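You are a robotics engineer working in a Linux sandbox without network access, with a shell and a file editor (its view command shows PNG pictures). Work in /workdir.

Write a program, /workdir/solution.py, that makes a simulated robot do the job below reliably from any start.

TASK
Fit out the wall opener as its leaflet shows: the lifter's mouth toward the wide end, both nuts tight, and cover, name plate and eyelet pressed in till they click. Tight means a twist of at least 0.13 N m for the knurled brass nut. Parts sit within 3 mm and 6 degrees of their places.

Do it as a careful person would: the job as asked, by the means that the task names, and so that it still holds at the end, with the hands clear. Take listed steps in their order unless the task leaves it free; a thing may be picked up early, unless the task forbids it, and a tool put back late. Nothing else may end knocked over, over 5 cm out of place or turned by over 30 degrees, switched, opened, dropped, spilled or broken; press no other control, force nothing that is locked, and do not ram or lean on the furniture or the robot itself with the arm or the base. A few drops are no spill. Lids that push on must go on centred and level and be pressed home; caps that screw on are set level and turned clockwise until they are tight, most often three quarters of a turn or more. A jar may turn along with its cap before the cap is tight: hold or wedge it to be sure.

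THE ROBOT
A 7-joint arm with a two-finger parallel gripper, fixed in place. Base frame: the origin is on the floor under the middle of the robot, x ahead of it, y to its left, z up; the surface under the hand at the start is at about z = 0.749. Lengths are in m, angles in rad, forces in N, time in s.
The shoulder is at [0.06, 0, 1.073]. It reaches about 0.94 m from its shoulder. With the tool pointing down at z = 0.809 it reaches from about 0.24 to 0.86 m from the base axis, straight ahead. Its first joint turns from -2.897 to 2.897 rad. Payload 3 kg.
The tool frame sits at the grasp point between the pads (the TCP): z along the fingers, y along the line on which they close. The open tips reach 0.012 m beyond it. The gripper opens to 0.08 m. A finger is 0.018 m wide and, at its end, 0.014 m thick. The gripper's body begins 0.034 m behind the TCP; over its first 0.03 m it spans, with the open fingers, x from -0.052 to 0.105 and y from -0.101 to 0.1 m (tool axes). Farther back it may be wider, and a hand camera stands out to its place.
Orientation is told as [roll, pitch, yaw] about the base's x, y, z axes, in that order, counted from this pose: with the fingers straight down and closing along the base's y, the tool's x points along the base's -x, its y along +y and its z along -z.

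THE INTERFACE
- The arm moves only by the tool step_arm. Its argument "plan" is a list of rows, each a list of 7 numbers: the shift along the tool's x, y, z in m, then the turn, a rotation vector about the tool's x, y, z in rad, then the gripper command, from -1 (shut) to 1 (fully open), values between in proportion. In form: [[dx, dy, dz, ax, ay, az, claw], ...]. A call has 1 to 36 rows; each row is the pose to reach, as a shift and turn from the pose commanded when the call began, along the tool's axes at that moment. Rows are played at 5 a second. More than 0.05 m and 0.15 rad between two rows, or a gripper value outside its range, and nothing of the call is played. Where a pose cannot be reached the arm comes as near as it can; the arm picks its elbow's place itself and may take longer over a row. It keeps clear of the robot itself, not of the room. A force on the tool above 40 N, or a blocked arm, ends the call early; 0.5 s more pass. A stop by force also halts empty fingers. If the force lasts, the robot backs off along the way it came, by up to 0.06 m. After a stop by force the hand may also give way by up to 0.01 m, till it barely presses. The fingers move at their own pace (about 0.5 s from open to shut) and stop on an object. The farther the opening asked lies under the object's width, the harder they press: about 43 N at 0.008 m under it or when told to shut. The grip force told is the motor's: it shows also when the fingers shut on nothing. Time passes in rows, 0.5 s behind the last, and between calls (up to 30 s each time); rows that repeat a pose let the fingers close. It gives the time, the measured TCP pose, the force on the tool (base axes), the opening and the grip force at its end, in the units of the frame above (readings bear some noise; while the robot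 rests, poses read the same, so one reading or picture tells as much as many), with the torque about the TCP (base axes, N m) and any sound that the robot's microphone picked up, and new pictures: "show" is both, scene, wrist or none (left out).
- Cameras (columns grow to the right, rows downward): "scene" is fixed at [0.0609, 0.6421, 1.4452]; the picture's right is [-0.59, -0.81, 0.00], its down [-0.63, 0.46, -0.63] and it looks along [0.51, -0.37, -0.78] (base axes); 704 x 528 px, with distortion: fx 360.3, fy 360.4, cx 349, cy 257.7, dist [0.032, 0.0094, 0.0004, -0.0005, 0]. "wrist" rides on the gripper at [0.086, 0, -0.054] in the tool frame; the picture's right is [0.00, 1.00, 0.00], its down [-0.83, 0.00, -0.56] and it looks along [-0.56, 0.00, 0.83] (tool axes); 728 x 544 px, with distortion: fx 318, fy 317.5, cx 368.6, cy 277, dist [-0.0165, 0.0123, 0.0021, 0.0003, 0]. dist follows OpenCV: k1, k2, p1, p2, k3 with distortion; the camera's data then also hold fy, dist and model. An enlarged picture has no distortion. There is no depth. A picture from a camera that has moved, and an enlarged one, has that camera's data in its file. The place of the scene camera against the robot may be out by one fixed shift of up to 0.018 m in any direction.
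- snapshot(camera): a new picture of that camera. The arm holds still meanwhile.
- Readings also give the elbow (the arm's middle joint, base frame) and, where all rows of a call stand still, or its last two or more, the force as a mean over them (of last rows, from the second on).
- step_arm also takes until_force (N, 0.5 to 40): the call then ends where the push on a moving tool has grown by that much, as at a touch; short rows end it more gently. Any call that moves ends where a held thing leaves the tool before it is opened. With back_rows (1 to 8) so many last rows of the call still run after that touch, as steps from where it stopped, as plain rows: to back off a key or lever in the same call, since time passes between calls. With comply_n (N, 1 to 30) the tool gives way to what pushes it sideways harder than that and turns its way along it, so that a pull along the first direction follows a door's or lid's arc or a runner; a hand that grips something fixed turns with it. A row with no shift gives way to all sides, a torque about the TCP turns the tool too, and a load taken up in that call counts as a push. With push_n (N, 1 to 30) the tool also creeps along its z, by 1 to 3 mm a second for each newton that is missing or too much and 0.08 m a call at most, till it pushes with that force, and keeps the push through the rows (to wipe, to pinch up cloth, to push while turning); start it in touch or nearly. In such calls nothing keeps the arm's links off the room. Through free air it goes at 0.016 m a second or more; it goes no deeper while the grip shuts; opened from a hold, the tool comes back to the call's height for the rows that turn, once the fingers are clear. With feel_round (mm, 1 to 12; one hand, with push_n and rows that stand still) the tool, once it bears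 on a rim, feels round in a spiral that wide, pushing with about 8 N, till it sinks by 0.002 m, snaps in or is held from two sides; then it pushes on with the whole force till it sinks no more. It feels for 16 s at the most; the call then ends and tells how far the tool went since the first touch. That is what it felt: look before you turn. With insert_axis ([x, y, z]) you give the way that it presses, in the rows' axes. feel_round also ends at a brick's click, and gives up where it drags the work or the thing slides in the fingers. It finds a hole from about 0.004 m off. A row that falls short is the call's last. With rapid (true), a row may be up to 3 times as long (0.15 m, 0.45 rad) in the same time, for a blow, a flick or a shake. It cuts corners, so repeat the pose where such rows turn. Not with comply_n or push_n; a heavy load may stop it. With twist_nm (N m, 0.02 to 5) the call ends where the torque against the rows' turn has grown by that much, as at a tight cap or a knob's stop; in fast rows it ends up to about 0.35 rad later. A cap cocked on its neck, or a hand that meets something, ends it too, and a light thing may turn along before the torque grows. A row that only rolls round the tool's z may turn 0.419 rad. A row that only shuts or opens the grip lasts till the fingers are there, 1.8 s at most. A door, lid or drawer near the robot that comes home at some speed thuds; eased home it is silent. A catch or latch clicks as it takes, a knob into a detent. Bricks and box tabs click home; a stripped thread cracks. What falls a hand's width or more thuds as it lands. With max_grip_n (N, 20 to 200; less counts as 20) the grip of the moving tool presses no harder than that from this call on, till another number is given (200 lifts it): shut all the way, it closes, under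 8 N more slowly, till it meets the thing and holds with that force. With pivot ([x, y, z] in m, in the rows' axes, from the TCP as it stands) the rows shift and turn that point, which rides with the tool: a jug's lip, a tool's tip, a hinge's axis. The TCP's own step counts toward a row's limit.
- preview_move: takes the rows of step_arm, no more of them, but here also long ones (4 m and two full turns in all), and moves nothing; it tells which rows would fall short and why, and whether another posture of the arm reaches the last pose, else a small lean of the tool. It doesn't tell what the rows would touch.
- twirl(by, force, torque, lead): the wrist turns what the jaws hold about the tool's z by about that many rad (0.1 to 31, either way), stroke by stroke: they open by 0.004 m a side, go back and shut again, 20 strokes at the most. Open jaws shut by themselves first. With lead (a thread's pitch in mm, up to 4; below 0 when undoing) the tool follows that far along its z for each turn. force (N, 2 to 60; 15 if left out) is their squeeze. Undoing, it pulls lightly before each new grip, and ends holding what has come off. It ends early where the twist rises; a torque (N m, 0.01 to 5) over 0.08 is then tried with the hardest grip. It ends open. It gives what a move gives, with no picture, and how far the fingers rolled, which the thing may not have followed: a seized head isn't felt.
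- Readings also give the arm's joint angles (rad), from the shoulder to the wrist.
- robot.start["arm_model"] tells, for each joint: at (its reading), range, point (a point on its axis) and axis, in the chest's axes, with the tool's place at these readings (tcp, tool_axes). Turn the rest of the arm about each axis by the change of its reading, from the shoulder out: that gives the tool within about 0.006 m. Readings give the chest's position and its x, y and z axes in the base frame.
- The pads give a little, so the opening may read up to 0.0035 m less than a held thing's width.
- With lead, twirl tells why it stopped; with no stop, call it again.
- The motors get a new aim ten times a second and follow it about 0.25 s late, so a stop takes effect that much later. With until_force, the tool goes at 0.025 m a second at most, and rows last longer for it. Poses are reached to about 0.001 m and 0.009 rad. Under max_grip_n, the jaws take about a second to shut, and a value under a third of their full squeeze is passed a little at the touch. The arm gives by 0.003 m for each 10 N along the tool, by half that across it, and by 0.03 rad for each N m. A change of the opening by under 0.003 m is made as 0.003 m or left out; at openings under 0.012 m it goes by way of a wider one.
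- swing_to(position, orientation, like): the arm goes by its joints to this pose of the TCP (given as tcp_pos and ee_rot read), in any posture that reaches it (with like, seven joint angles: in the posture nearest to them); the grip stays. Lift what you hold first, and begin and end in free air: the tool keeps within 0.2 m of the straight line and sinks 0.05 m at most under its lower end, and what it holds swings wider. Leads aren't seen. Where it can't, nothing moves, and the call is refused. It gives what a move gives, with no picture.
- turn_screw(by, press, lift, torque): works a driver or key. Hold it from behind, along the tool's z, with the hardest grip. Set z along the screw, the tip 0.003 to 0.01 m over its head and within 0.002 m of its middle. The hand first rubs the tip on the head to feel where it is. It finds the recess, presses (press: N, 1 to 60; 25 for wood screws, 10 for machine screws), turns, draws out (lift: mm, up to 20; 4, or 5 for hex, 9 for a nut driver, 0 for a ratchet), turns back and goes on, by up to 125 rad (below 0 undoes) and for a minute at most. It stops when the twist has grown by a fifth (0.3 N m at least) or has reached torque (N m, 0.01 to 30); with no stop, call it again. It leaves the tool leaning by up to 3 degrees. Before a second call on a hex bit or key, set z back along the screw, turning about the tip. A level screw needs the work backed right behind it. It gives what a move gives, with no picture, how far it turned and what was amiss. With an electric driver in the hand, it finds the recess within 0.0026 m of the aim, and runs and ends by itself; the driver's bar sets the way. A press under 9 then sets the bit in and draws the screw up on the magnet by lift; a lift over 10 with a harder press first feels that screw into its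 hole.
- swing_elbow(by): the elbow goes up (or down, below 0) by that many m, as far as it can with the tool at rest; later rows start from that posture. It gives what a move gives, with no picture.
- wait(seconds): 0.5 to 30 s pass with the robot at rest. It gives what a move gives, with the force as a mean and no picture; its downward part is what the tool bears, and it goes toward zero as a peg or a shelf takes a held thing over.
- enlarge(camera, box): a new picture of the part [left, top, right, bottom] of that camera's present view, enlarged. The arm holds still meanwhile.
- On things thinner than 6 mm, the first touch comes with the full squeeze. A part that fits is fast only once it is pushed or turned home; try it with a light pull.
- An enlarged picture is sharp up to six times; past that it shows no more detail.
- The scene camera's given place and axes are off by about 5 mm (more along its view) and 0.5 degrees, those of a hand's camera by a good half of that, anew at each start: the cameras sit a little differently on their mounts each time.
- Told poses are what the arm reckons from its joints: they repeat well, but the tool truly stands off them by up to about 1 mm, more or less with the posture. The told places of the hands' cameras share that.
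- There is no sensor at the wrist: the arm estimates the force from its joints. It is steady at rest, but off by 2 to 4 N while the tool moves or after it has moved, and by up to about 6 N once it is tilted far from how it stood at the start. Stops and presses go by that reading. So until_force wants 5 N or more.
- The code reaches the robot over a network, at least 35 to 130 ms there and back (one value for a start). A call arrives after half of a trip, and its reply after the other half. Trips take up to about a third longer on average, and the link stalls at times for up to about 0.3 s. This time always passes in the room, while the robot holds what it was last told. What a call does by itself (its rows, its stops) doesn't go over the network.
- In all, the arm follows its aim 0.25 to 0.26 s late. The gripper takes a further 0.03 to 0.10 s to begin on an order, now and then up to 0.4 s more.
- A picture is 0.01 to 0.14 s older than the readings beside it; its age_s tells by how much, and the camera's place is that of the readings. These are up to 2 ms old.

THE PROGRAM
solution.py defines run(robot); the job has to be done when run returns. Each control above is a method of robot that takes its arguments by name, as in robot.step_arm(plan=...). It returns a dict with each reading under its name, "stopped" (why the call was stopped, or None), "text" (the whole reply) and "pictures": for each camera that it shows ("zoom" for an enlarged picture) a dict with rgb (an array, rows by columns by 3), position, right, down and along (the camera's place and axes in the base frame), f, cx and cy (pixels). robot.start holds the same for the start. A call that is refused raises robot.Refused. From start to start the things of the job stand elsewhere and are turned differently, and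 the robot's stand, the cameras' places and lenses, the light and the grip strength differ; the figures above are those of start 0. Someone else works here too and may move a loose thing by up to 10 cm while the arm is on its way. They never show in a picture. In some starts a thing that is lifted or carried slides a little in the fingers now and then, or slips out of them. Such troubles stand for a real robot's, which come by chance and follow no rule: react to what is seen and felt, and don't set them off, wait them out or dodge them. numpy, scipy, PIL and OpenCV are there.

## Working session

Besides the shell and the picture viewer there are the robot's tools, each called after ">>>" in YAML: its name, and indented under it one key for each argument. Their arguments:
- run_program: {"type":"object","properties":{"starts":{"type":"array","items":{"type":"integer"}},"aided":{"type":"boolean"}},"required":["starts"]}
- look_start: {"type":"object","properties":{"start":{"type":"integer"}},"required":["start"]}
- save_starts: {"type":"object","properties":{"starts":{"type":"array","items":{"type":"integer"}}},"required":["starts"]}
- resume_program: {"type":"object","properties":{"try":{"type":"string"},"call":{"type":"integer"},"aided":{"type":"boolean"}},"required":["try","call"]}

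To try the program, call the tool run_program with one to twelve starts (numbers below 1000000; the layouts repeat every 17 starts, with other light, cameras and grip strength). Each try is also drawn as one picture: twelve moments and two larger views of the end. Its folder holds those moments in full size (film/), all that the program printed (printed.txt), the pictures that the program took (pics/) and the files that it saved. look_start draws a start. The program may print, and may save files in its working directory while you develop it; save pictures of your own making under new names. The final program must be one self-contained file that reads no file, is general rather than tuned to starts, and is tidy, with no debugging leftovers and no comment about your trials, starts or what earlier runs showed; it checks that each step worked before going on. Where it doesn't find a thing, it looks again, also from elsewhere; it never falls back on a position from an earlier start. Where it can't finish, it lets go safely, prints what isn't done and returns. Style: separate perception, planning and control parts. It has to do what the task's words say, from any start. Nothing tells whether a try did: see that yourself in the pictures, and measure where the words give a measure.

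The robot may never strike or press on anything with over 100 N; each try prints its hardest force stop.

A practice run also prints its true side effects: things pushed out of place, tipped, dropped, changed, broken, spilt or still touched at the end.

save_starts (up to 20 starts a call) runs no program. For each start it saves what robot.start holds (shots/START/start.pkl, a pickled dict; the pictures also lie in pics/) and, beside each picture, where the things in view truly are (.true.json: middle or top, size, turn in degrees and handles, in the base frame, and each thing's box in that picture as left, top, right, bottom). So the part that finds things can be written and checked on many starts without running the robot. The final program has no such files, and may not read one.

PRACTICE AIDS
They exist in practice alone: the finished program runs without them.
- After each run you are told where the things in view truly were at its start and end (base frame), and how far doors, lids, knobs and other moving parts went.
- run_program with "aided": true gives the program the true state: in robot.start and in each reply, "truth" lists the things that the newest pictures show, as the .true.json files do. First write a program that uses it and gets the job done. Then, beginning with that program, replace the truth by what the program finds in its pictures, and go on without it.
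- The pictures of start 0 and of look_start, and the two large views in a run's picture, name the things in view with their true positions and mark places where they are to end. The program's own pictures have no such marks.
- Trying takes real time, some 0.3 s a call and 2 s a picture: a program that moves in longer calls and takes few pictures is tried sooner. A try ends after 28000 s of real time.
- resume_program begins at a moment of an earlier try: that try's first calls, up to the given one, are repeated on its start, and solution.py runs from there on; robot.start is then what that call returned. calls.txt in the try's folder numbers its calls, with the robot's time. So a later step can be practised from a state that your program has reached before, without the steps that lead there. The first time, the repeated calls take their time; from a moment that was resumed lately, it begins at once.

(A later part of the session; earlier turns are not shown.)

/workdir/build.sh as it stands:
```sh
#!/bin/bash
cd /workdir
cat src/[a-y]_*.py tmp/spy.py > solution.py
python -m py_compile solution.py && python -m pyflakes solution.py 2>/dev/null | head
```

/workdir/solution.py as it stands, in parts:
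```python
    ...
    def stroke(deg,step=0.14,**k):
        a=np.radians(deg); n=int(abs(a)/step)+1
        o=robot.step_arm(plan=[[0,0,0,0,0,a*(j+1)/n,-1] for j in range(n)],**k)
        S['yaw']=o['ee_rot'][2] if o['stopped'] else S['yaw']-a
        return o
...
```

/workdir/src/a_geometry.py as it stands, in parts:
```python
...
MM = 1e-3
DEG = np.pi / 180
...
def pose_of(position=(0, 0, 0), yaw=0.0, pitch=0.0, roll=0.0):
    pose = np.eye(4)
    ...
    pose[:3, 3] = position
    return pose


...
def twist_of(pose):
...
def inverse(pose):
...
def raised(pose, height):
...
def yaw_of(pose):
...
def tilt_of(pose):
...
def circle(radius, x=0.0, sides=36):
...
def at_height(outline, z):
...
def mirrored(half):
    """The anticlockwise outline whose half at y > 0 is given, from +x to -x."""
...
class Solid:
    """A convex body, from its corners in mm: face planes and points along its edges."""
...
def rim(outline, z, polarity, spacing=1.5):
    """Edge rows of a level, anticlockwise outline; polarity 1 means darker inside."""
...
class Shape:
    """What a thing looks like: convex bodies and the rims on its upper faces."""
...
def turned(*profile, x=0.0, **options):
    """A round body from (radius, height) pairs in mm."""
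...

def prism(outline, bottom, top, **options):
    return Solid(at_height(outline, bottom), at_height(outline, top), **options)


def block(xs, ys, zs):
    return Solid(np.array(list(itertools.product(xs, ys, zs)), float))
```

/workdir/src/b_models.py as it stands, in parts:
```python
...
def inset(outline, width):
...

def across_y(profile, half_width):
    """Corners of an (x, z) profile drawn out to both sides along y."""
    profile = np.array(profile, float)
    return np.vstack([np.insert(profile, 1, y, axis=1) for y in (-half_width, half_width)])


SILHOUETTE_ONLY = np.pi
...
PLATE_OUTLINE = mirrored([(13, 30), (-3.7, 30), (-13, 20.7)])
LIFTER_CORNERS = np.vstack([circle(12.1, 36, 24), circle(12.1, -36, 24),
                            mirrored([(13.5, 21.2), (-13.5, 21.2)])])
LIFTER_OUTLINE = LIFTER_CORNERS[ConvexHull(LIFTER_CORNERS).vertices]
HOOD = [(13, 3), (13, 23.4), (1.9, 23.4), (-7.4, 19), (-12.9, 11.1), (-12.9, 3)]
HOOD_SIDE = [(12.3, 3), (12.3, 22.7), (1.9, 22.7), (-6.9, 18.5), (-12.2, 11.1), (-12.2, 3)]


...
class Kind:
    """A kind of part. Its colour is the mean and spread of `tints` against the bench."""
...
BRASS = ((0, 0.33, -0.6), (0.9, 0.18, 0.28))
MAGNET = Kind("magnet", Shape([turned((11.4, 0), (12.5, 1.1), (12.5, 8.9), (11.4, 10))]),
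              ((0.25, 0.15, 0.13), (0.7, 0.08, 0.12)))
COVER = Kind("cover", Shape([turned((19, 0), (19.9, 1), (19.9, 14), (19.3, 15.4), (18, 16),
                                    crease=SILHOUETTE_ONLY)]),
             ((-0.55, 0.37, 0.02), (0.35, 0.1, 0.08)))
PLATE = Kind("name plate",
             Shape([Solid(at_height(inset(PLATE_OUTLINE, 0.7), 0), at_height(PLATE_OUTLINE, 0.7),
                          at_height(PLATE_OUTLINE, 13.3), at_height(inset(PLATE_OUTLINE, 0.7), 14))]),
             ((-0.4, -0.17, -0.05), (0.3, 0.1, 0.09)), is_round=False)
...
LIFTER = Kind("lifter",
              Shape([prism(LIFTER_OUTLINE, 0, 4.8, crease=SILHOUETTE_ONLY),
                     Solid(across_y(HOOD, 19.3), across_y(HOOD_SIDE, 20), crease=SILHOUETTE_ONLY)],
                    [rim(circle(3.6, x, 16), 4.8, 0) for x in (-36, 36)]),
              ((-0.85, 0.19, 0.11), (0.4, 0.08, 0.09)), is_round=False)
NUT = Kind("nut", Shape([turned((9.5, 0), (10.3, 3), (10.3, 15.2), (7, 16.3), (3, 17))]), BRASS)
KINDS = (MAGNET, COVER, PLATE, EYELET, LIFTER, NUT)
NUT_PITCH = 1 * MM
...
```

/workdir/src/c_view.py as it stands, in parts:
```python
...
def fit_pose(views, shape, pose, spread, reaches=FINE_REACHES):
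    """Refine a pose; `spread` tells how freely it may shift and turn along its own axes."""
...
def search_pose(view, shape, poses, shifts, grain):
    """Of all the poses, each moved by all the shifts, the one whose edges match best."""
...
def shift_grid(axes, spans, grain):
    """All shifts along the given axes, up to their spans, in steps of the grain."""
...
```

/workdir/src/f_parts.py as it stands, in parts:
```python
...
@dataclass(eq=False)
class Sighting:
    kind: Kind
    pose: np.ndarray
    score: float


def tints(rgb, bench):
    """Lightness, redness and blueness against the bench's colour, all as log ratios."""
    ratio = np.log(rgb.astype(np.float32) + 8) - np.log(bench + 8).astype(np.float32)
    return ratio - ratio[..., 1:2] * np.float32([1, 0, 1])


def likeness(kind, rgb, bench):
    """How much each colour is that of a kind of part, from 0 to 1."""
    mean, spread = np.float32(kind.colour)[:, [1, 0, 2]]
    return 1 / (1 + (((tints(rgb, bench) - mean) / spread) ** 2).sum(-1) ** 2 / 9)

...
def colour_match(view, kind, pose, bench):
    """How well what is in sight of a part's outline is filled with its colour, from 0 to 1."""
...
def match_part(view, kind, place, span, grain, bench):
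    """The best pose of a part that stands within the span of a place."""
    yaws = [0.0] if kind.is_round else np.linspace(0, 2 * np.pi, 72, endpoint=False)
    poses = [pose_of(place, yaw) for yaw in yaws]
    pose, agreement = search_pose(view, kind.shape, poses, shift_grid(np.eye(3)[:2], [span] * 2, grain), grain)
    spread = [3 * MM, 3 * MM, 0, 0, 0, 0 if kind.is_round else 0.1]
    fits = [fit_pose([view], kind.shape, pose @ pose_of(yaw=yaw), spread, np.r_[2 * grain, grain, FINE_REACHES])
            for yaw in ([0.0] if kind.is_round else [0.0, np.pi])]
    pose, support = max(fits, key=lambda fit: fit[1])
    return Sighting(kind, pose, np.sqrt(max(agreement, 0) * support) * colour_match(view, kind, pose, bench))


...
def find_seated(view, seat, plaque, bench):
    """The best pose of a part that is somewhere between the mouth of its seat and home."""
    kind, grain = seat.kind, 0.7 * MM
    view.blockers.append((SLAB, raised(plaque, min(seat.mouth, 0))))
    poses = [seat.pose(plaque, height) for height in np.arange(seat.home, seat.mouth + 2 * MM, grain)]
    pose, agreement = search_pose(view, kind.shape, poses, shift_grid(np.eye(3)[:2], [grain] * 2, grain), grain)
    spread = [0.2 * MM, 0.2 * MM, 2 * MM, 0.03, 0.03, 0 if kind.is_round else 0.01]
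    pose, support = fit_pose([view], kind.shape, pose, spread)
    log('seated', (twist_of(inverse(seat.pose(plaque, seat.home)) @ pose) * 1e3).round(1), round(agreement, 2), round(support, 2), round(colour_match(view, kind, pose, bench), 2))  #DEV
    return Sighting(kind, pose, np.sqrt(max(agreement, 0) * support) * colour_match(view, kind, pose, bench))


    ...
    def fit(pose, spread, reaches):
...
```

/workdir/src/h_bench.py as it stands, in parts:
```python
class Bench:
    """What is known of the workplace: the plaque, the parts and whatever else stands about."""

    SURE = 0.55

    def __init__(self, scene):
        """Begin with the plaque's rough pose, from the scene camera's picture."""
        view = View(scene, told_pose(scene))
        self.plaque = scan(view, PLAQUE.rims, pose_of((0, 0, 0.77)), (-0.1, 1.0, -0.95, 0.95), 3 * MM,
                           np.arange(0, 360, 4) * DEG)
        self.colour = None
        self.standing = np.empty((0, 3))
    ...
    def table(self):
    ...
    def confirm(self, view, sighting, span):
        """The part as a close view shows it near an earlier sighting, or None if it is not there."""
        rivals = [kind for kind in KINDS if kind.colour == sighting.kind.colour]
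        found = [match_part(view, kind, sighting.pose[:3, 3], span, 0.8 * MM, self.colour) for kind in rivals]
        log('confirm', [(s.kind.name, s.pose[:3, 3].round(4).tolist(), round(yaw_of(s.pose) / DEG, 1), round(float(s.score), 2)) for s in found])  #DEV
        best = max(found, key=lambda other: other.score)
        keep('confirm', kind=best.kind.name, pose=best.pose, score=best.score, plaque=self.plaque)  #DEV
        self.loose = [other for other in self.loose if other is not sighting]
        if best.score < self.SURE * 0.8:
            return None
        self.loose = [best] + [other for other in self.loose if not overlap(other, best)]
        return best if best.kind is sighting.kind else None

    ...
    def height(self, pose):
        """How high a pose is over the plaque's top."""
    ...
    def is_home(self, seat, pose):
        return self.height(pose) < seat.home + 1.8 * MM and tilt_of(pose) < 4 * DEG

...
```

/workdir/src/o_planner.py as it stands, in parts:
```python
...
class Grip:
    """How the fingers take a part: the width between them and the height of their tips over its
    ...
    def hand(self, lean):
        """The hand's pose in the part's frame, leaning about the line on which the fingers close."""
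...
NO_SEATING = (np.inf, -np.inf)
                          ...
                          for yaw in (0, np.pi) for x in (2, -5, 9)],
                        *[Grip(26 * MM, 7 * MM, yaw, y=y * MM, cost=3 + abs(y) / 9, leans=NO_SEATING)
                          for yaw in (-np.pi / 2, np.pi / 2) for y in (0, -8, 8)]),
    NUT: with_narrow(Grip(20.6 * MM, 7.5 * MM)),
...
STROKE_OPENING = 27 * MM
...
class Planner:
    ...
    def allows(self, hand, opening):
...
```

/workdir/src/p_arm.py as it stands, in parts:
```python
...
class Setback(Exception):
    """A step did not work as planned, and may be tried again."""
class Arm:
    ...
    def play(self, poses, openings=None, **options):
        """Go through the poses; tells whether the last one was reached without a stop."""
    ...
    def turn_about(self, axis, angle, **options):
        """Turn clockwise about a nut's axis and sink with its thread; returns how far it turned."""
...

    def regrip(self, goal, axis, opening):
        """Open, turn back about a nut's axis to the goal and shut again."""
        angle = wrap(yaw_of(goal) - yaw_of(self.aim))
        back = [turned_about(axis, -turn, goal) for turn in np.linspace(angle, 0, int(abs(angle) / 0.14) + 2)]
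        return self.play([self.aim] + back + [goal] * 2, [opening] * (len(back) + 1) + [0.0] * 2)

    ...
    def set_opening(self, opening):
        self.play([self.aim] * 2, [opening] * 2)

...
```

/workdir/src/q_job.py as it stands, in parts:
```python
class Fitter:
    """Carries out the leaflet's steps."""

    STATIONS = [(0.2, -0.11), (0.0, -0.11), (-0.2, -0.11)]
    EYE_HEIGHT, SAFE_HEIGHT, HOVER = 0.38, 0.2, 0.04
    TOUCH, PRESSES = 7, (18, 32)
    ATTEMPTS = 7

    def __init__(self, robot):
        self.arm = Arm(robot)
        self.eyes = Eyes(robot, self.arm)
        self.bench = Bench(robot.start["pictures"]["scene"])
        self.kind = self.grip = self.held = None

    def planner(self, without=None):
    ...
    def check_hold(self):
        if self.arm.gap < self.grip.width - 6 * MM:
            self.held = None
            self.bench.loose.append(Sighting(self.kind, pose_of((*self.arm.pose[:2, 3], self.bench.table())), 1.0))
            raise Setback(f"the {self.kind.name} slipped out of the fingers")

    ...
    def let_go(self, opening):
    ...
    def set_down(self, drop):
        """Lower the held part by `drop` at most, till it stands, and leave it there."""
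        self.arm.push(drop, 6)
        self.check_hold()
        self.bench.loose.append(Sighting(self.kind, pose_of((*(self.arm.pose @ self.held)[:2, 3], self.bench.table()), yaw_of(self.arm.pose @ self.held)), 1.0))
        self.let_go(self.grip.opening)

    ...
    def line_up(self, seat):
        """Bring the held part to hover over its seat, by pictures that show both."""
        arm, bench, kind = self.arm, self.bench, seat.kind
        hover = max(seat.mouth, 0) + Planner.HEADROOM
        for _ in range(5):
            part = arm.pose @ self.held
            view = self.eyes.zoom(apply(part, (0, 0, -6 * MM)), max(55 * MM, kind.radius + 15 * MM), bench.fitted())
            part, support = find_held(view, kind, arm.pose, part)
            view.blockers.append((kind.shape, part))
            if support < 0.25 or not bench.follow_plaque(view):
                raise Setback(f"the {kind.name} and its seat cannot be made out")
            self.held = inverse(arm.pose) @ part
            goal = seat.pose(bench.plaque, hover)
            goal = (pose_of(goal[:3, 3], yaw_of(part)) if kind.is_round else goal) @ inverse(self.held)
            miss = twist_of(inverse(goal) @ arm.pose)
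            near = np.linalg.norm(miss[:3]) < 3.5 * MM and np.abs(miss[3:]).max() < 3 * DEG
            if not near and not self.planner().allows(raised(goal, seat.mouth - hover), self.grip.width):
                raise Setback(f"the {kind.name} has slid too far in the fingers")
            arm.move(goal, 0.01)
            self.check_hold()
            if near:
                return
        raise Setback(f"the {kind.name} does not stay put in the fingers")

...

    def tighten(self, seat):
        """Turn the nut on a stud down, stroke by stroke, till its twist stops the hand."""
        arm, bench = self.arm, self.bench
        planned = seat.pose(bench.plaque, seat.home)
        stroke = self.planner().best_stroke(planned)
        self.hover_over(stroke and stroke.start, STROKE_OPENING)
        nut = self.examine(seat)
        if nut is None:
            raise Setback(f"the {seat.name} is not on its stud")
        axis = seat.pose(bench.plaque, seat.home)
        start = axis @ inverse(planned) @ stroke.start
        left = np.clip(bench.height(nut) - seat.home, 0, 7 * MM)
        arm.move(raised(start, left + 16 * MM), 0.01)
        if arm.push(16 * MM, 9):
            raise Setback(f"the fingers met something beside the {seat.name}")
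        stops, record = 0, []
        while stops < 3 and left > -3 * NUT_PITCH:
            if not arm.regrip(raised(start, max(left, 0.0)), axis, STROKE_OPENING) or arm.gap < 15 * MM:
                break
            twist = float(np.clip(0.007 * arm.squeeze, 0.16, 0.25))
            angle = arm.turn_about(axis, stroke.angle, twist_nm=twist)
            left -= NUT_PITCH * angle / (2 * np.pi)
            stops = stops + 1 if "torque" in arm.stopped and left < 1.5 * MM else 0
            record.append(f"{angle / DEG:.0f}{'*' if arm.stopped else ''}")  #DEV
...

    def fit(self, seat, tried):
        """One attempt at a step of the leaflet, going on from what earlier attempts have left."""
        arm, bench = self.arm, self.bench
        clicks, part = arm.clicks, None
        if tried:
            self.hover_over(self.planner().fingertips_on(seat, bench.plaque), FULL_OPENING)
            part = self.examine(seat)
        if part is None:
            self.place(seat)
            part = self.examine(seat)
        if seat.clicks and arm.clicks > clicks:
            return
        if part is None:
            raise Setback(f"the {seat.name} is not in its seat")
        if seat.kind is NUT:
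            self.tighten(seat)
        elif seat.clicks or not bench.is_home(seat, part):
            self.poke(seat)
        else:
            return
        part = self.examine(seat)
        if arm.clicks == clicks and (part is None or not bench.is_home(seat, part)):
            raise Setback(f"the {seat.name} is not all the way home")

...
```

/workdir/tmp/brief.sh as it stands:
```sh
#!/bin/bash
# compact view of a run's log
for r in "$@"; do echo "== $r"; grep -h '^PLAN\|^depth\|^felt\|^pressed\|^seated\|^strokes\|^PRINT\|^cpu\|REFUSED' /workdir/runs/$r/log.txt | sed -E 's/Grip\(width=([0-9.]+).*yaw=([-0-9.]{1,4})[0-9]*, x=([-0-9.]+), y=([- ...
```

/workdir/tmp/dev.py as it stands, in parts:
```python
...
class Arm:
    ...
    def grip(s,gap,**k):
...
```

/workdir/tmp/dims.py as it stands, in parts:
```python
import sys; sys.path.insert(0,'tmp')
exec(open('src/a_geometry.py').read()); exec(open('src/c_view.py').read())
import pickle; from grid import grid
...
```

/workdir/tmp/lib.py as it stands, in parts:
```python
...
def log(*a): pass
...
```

```bash
cd /workdir && python - <<'EOF'
import re
def sub(f,a,b,n=1):
    s=open(f).read(); assert s.count(a)>=1,(f,a); open(f,'w').write(s.replace(a,b) if n==0 else s.replace(a,b,n))
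M='src/b_models.py'
sub(M,'''LIFTER_CORNERS = np.vstack([circle(12.1, 36, 24), circle(12.1, -36, 24),
                            mirrored([(13.5, 21.2), (-13.5, 21.2)])])''','''LIFTER_CORNERS = np.vstack([circle(12.4, 36.1, 24), circle(12.4, -36.1, 24),
                            mirrored([(13.9, 21.2), (-13.9, 21.2)])])''')
sub(M,'''HOOD = [(13, 3), (13, 23.4), (1.9, 23.4), (-7.4, 19), (-12.9, 11.1), (-12.9, 3)]
HOOD_SIDE = [(12.3, 3), (12.3, 22.7), (1.9, 22.7), (-6.9, 18.5), (-12.2, 11.1), (-12.2, 3)]
''','''HOOD = [(13, 3), (13, 24), (2, 24), (-7, 19.4), (-13.2, 9.6), (-13.2, 3)]
''')
sub(M,'''def across_y(''','''def chamfered(outline, height, chamfer, **options):
    ends = inset(outline, chamfer)
    return Solid(at_height(ends, 0), at_height(outline, chamfer), at_height(outline, height - chamfer),
                 at_height(ends, height), **options)


def across_y(''')
sub(M,'turned((11.4, 0), (12.5, 1.1), (12.5, 8.9), (11.4, 10))','turned((11.5, 0), (12.5, 1.1), (12.5, 8.6), (11.4, 9.8))')
sub(M,'turned((19, 0), (19.9, 1), (19.9, 14), (19.3, 15.4), (18, 16),','turned((19, 0), (19.95, 1), (19.95, 13.6), (19.45, 14.7), (18.8, 15.3),')
sub(M,'''PLATE = Kind("name plate",
             Shape([Solid(at_height(inset(PLATE_OUTLINE, 0.7), 0), at_height(PLATE_OUTLINE, 0.7),
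                          at_height(PLATE_OUTLINE, 13.3), at_height(inset(PLATE_OUTLINE, 0.7), 14))]),''','''PLATE = Kind("name plate", Shape([chamfered(PLATE_OUTLINE, 14, 0.6)]),''')
sub(M,'''              Shape([prism(LIFTER_OUTLINE, 0, 4.8, crease=SILHOUETTE_ONLY),
                     Solid(across_y(HOOD, 19.3), across_y(HOOD_SIDE, 20), crease=SILHOUETTE_ONLY)],
                    [rim(circle(3.6, x, 16), 4.8, 0) for x in (-36, 36)]),''','''              Shape([chamfered(LIFTER_OUTLINE, 5, 0.5, crease=SILHOUETTE_ONLY),
                     Solid(across_y(HOOD, 20), crease=SILHOUETTE_ONLY)],
                    [rim(circle(3.6, x, 16), 5, 0) for x in (-36, 36)]),''')
sub(M,'turned((9.5, 0), (10.3, 3), (10.3, 15.2), (7, 16.3), (3, 17))','turned((9.35, 0), (10.35, 3.2), (10.35, 15.4), (8.1, 16.7), (3, 17))')
sub('src/a_geometry.py','''def prism(outline, bottom, top, **options):
    return Solid(at_height(outline, bottom), at_height(outline, top), **options)


''','')
sub('src/o_planner.py','Grip(26 * MM, 7 * MM, yaw, y=y * MM, cost=3 + abs(y) / 9, leans=NO_SEATING)\n                          for yaw in (-np.pi / 2, np.pi / 2) for y in (0, -8, 8)]','Grip(30 * MM, 6.3 * MM, yaw, 1.7 * MM, y * MM, 3 + abs(y) / 9, leans=NO_SEATING)\n                          for yaw in (-np.pi / 2, np.pi / 2) for y in (0, -8, 8)]')
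F='src/f_parts.py'
sub(F,'''class Sighting:
    kind: Kind
    pose: np.ndarray
    score: float
''','''class Sighting:
    """A part as it was seen, and how well its edges and its colour matched, each from 0 to 1."""
    kind: Kind
    pose: np.ndarray
    edges: float = 1.0
    colour: float = 1.0

    @property
    def score(self):
        return self.edges * self.colour

    @property
    def close_score(self):
        """The score from close by, where edges are sharp and bright metal mirrors what is near."""
        return self.edges * (1 + self.colour) / 2
''')
sub(F,'np.sqrt(max(agreement, 0) * support) * colour_match(view, kind, pose, bench))','np.sqrt(max(agreement, 0) * support), colour_match(view, kind, pose, bench))',0)
sub(F,'search_pose(view, kind.shape, poses, shift_grid(np.eye(3)[:2], [grain] * 2, grain), grain)\n    spread = [0.2 * MM, 0.2 * MM,','search_pose(view, kind.shape, poses, np.zeros((1, 3)), grain)\n    spread = [0.3 * MM, 0.3 * MM,')
sub(F,"pose, support = fit_pose([view], kind.shape, pose, spread)\n","pose, support = fit_pose([view], kind.shape, pose, spread, np.r_[2 * MM, 1.6 * MM, FINE_REACHES])\n")
H='src/h_bench.py'
sub(H,"round(float(s.score), 2)) for s in found])","round(float(s.edges), 2), round(float(s.colour), 2)) for s in found])")
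sub(H,"best = max(found, key=lambda other: other.score)","best = max(found, key=lambda other: other.close_score)")
sub(H,"if best.score < self.SURE * 0.8:","if best.close_score < self.SURE:")
sub(H,"SURE = 0.55","SURE = 0.44")
sub(H,"return self.height(pose) < seat.home + 1.8 * MM and tilt_of(pose) < 4 * DEG","return self.height(pose) < seat.home + (1.2 if seat.clicks else 2.5) * MM and tilt_of(pose) < 4 * DEG")
J='src/q_job.py'
sub(J,", self.bench.table())), 1.0))",", self.bench.table()))))")
sub(J,"yaw_of(self.arm.pose @ self.held)), 1.0))","yaw_of(self.arm.pose @ self.held))))")
s=open(J).read()
a=s.index("        stops, record = 0, []"); b=s.index("    def fit(self, seat, tried)")
s=s[:a]+'''        tight = self.run_down(axis, replace(stroke, start=start), left)
        self.let_go(STROKE_OPENING)
        if not tight:
            raise Setback(f"the {seat.name} did not come tight")

'''+s[b:]
a=s.index("    def tighten(self, seat):")
s=s[:a]+'''    def run_down(self, axis, stroke, height):
        """Turn a nut down from a height over its home; tells whether it was then felt to be tight.

        The fingers squeeze so that they slip on the knurl at two to three times the twist asked for.
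        The arm's sense of twist is noisy, so it has to stop several strokes in a row; and as such a
        stop jerks the nut back a little, plain strokes come last."""
        arm = self.arm

        def turn(height, **options):
            if not arm.regrip(raised(stroke.start, max(height, 0.0)), axis, self.NUT_SQUEEZE) or arm.gap < 15 * MM:
                raise Setback("the fingers lost the nut")
            arm.turn_about(axis, stroke.angle, **options)

        for level in np.arange(height, -NUT_PITCH, -NUT_PITCH * stroke.angle / (2 * np.pi)):
            turn(level)
        twist, stops = float(np.clip(0.007 * arm.squeeze, 0.15, 0.25)), 0
        for _ in range(round(4 * np.pi / stroke.angle)):
            turn(0.0, twist_nm=twist)
            stops = stops + 1 if "torque" in arm.stopped else 0
            log('test', stops)  #DEV
            if stops == 3:
                turn(0.0)
                turn(0.0)
                return True
        return False

'''+s[a:]
s=s.replace('"""Turn the nut on a stud down, stroke by stroke, till its twist stops the hand."""','"""Take hold of the nut on a stud and turn it till it is tight."""')
s=s.replace("    TOUCH, PRESSES = 7, (18, 32)\n","    TOUCH, PRESSES, NUT_SQUEEZE = 7, (18, 32), 35\n")
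s=s.replace('''            goal = (pose_of(goal[:3, 3], yaw_of(part)) if kind.is_round else goal) @ inverse(self.held)
            miss = twist_of(inverse(goal) @ arm.pose)
            near = np.linalg.norm(miss[:3]) < 3.5 * MM and np.abs(miss[3:]).max() < 3 * DEG
            if not near and not self.planner().allows(raised(goal, seat.mouth - hover), self.grip.width):
                raise Setback(f"the {kind.name} has slid too far in the fingers")
''','''            yaws = yaw_of(part) + np.array([0, -8, 8, -20, 20, -40, 40]) * DEG if kind.is_round else [yaw_of(goal)]
            goals = [pose_of(goal[:3, 3], yaw) @ inverse(self.held) for yaw in yaws]
            miss = twist_of(inverse(goals[0]) @ arm.pose)
            near = np.linalg.norm(miss[:3]) < 3.5 * MM and np.abs(miss[3:]).max() < 3 * DEG
            planner = None if near else self.planner()
            goal = next((goal for goal in goals
                         if near or planner.allows(raised(goal, seat.mouth - hover), self.grip.width)), None)
            if goal is None:
                raise Setback(f"the {kind.name} has slid too far in the fingers")
''')
open(J,'w').write(s)
A='src/p_arm.py'
sub(A,'''    def regrip(self, goal, axis, opening):
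        """Open, turn back about a nut's axis to the goal and shut again."""''','''    def regrip(self, goal, axis, squeeze):
        """Open, turn back about a nut's axis to the goal and shut again with this squeeze."""''')
sub(A,"[opening] * (len(back) + 1) + [0.0] * 2)","[STROKE_OPENING] * (len(back) + 1) + [0.0] * 2,\n                         max_grip_n=squeeze)")
sub(A,"self.play([self.aim] * 2, [opening] * 2)","self.play([self.aim] * 2, [opening] * 2, max_grip_n=200)")
sub('tmp/brief.sh',"^strokes\\|","^strokes\\|^test\\|")
EOF
./build.sh; python tmp/t31.py
```

```text
('cover', 'confirm') 5 median [ 0.02 -0.02  0.   -0.18  0.   -0.36  0.98] sd [0.22 0.04 0.   0.38 0.   0.52 0.03]
('cover', 'held') 5 median [ 0.41  0.01  0.    0.57  0.   -2.13  0.97] sd [0.49 0.09 0.   0.44 0.   0.93 0.02]
('cover', 'seated') 5 median [-0.   -0.   -5.07  0.45  0.    0.    0.96] sd [0.   0.   0.18 0.34 0.   0.   0.  ]
    z [-5.1 -4.8 -5.3 -5.1 -4.9]
('eyelet', 'confirm') 5 median [ 0.02 -0.    0.    0.07  0.    0.07  0.98] sd [0.17 0.03 0.   0.72 0.   0.78 0.01]
('eyelet', 'held') 6 median [-0.22  0.01  0.   -0.25  0.   -0.07  0.97] sd [0.56 0.12 0.   1.35 0.   1.49 0.12]
('eyelet', 'seated') 5 median [ 0.    0.   -7.51  0.37  0.    0.    0.93] sd [0.   0.   0.21 0.43 0.   0.   0.14]
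    z [-8.  -7.5 -7.5 -7.8 -7.4]
('lifter', 'confirm') 11 median [ 0.1  -0.66  0.    0.52  0.17 -2.27  0.98] sd [0.06 0.31 0.   0.27 0.5  1.5  0.05]
('lifter', 'held') 4 median [-0.31  0.08  0.    1.78  0.41  0.19  0.91] sd [0.37 0.07 0.   1.05 0.84 0.66 0.04]
('lifter', 'seated') 4 median [-0.   -0.    1.45 -0.42 -2.49  0.    0.6 ] sd [0.   0.   0.78 0.99 1.62 0.   0.09]
    z [1.2 0.9 1.7 2.9]
('magnet', 'confirm') 14 median [ 0.25 -0.    0.    0.41  0.   -0.61  0.95] sd [0.14 0.03 0.   0.67 0.   0.65 0.04]
('magnet', 'held') 5 median [ 0.32  0.01  0.    0.71  0.   -0.75  0.98] sd [0.71 0.11 0.   0.95 0.   2.01 0.01]
('magnet', 'seated') 5 median [ -0.     0.   -15.06   2.93   0.     0.     0.  ] sd [0.   0.   0.5  1.58 0.   0.   0.23]
    z [-15.1 -15.2 -15.1 -15.5 -14. ]
('name plate', 'confirm') 5 median [-0.02 -0.02  0.    0.61  0.38 -1.75  0.86] sd [0.13 0.28 0.   0.18 0.27 0.72 0.05]
('name plate', 'held') 5 median [-0.05  0.18  0.    0.53  0.59 -1.53  0.76] sd [0.51 0.37 0.   0.34 0.38 0.85 0.09]
('name plate', 'seated') 5 median [-0.    0.   -5.01  1.18 -0.16  0.    0.6 ] sd [0.   0.   0.41 1.56 1.48 0.   0.13]
    z [-4.5 -5.5 -5.2 -5.  -4.4]
('nut', 'confirm') 12 median [-0.18  0.02  0.   -1.2   0.   -0.61  0.82] sd [0.15 0.17 0.   1.25 0.   0.7  0.06]
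('nut', 'held') 11 median [-0.41 -0.    0.   -0.3   0.    1.18  0.89] sd [0.59 0.11 0.   0.79 0.   1.69 0.05]
('nut', 'seated') 27 median [-0.    0.   11.65  0.74  0.    0.    0.79] sd [0.   0.   2.75 1.3  0.   0.   0.1 ]
    z [11.9 12.2  6.3 12.2 11.9  6.4 12.  11.8  6.1 12.1 11.7  6.4 11.4 11.7  5.8 11.9 11.5  6.  12.7 12.9  6.7  7.   7.4  7.4 12.7 12.4  6.5]
```

```bash
cd /workdir && sed -i 's/chamfered(PLATE_OUTLINE, 14, 0.6)/chamfered(PLATE_OUTLINE, 14, 0.7)/' src/b_models.py && sed -i 's/spread = \[0.3 \* MM, 0.3 \* MM,/spread = [0.4 * MM, 0.4 * MM,/' src/f_parts.py && ./build.sh
```

```text
(no output)
```

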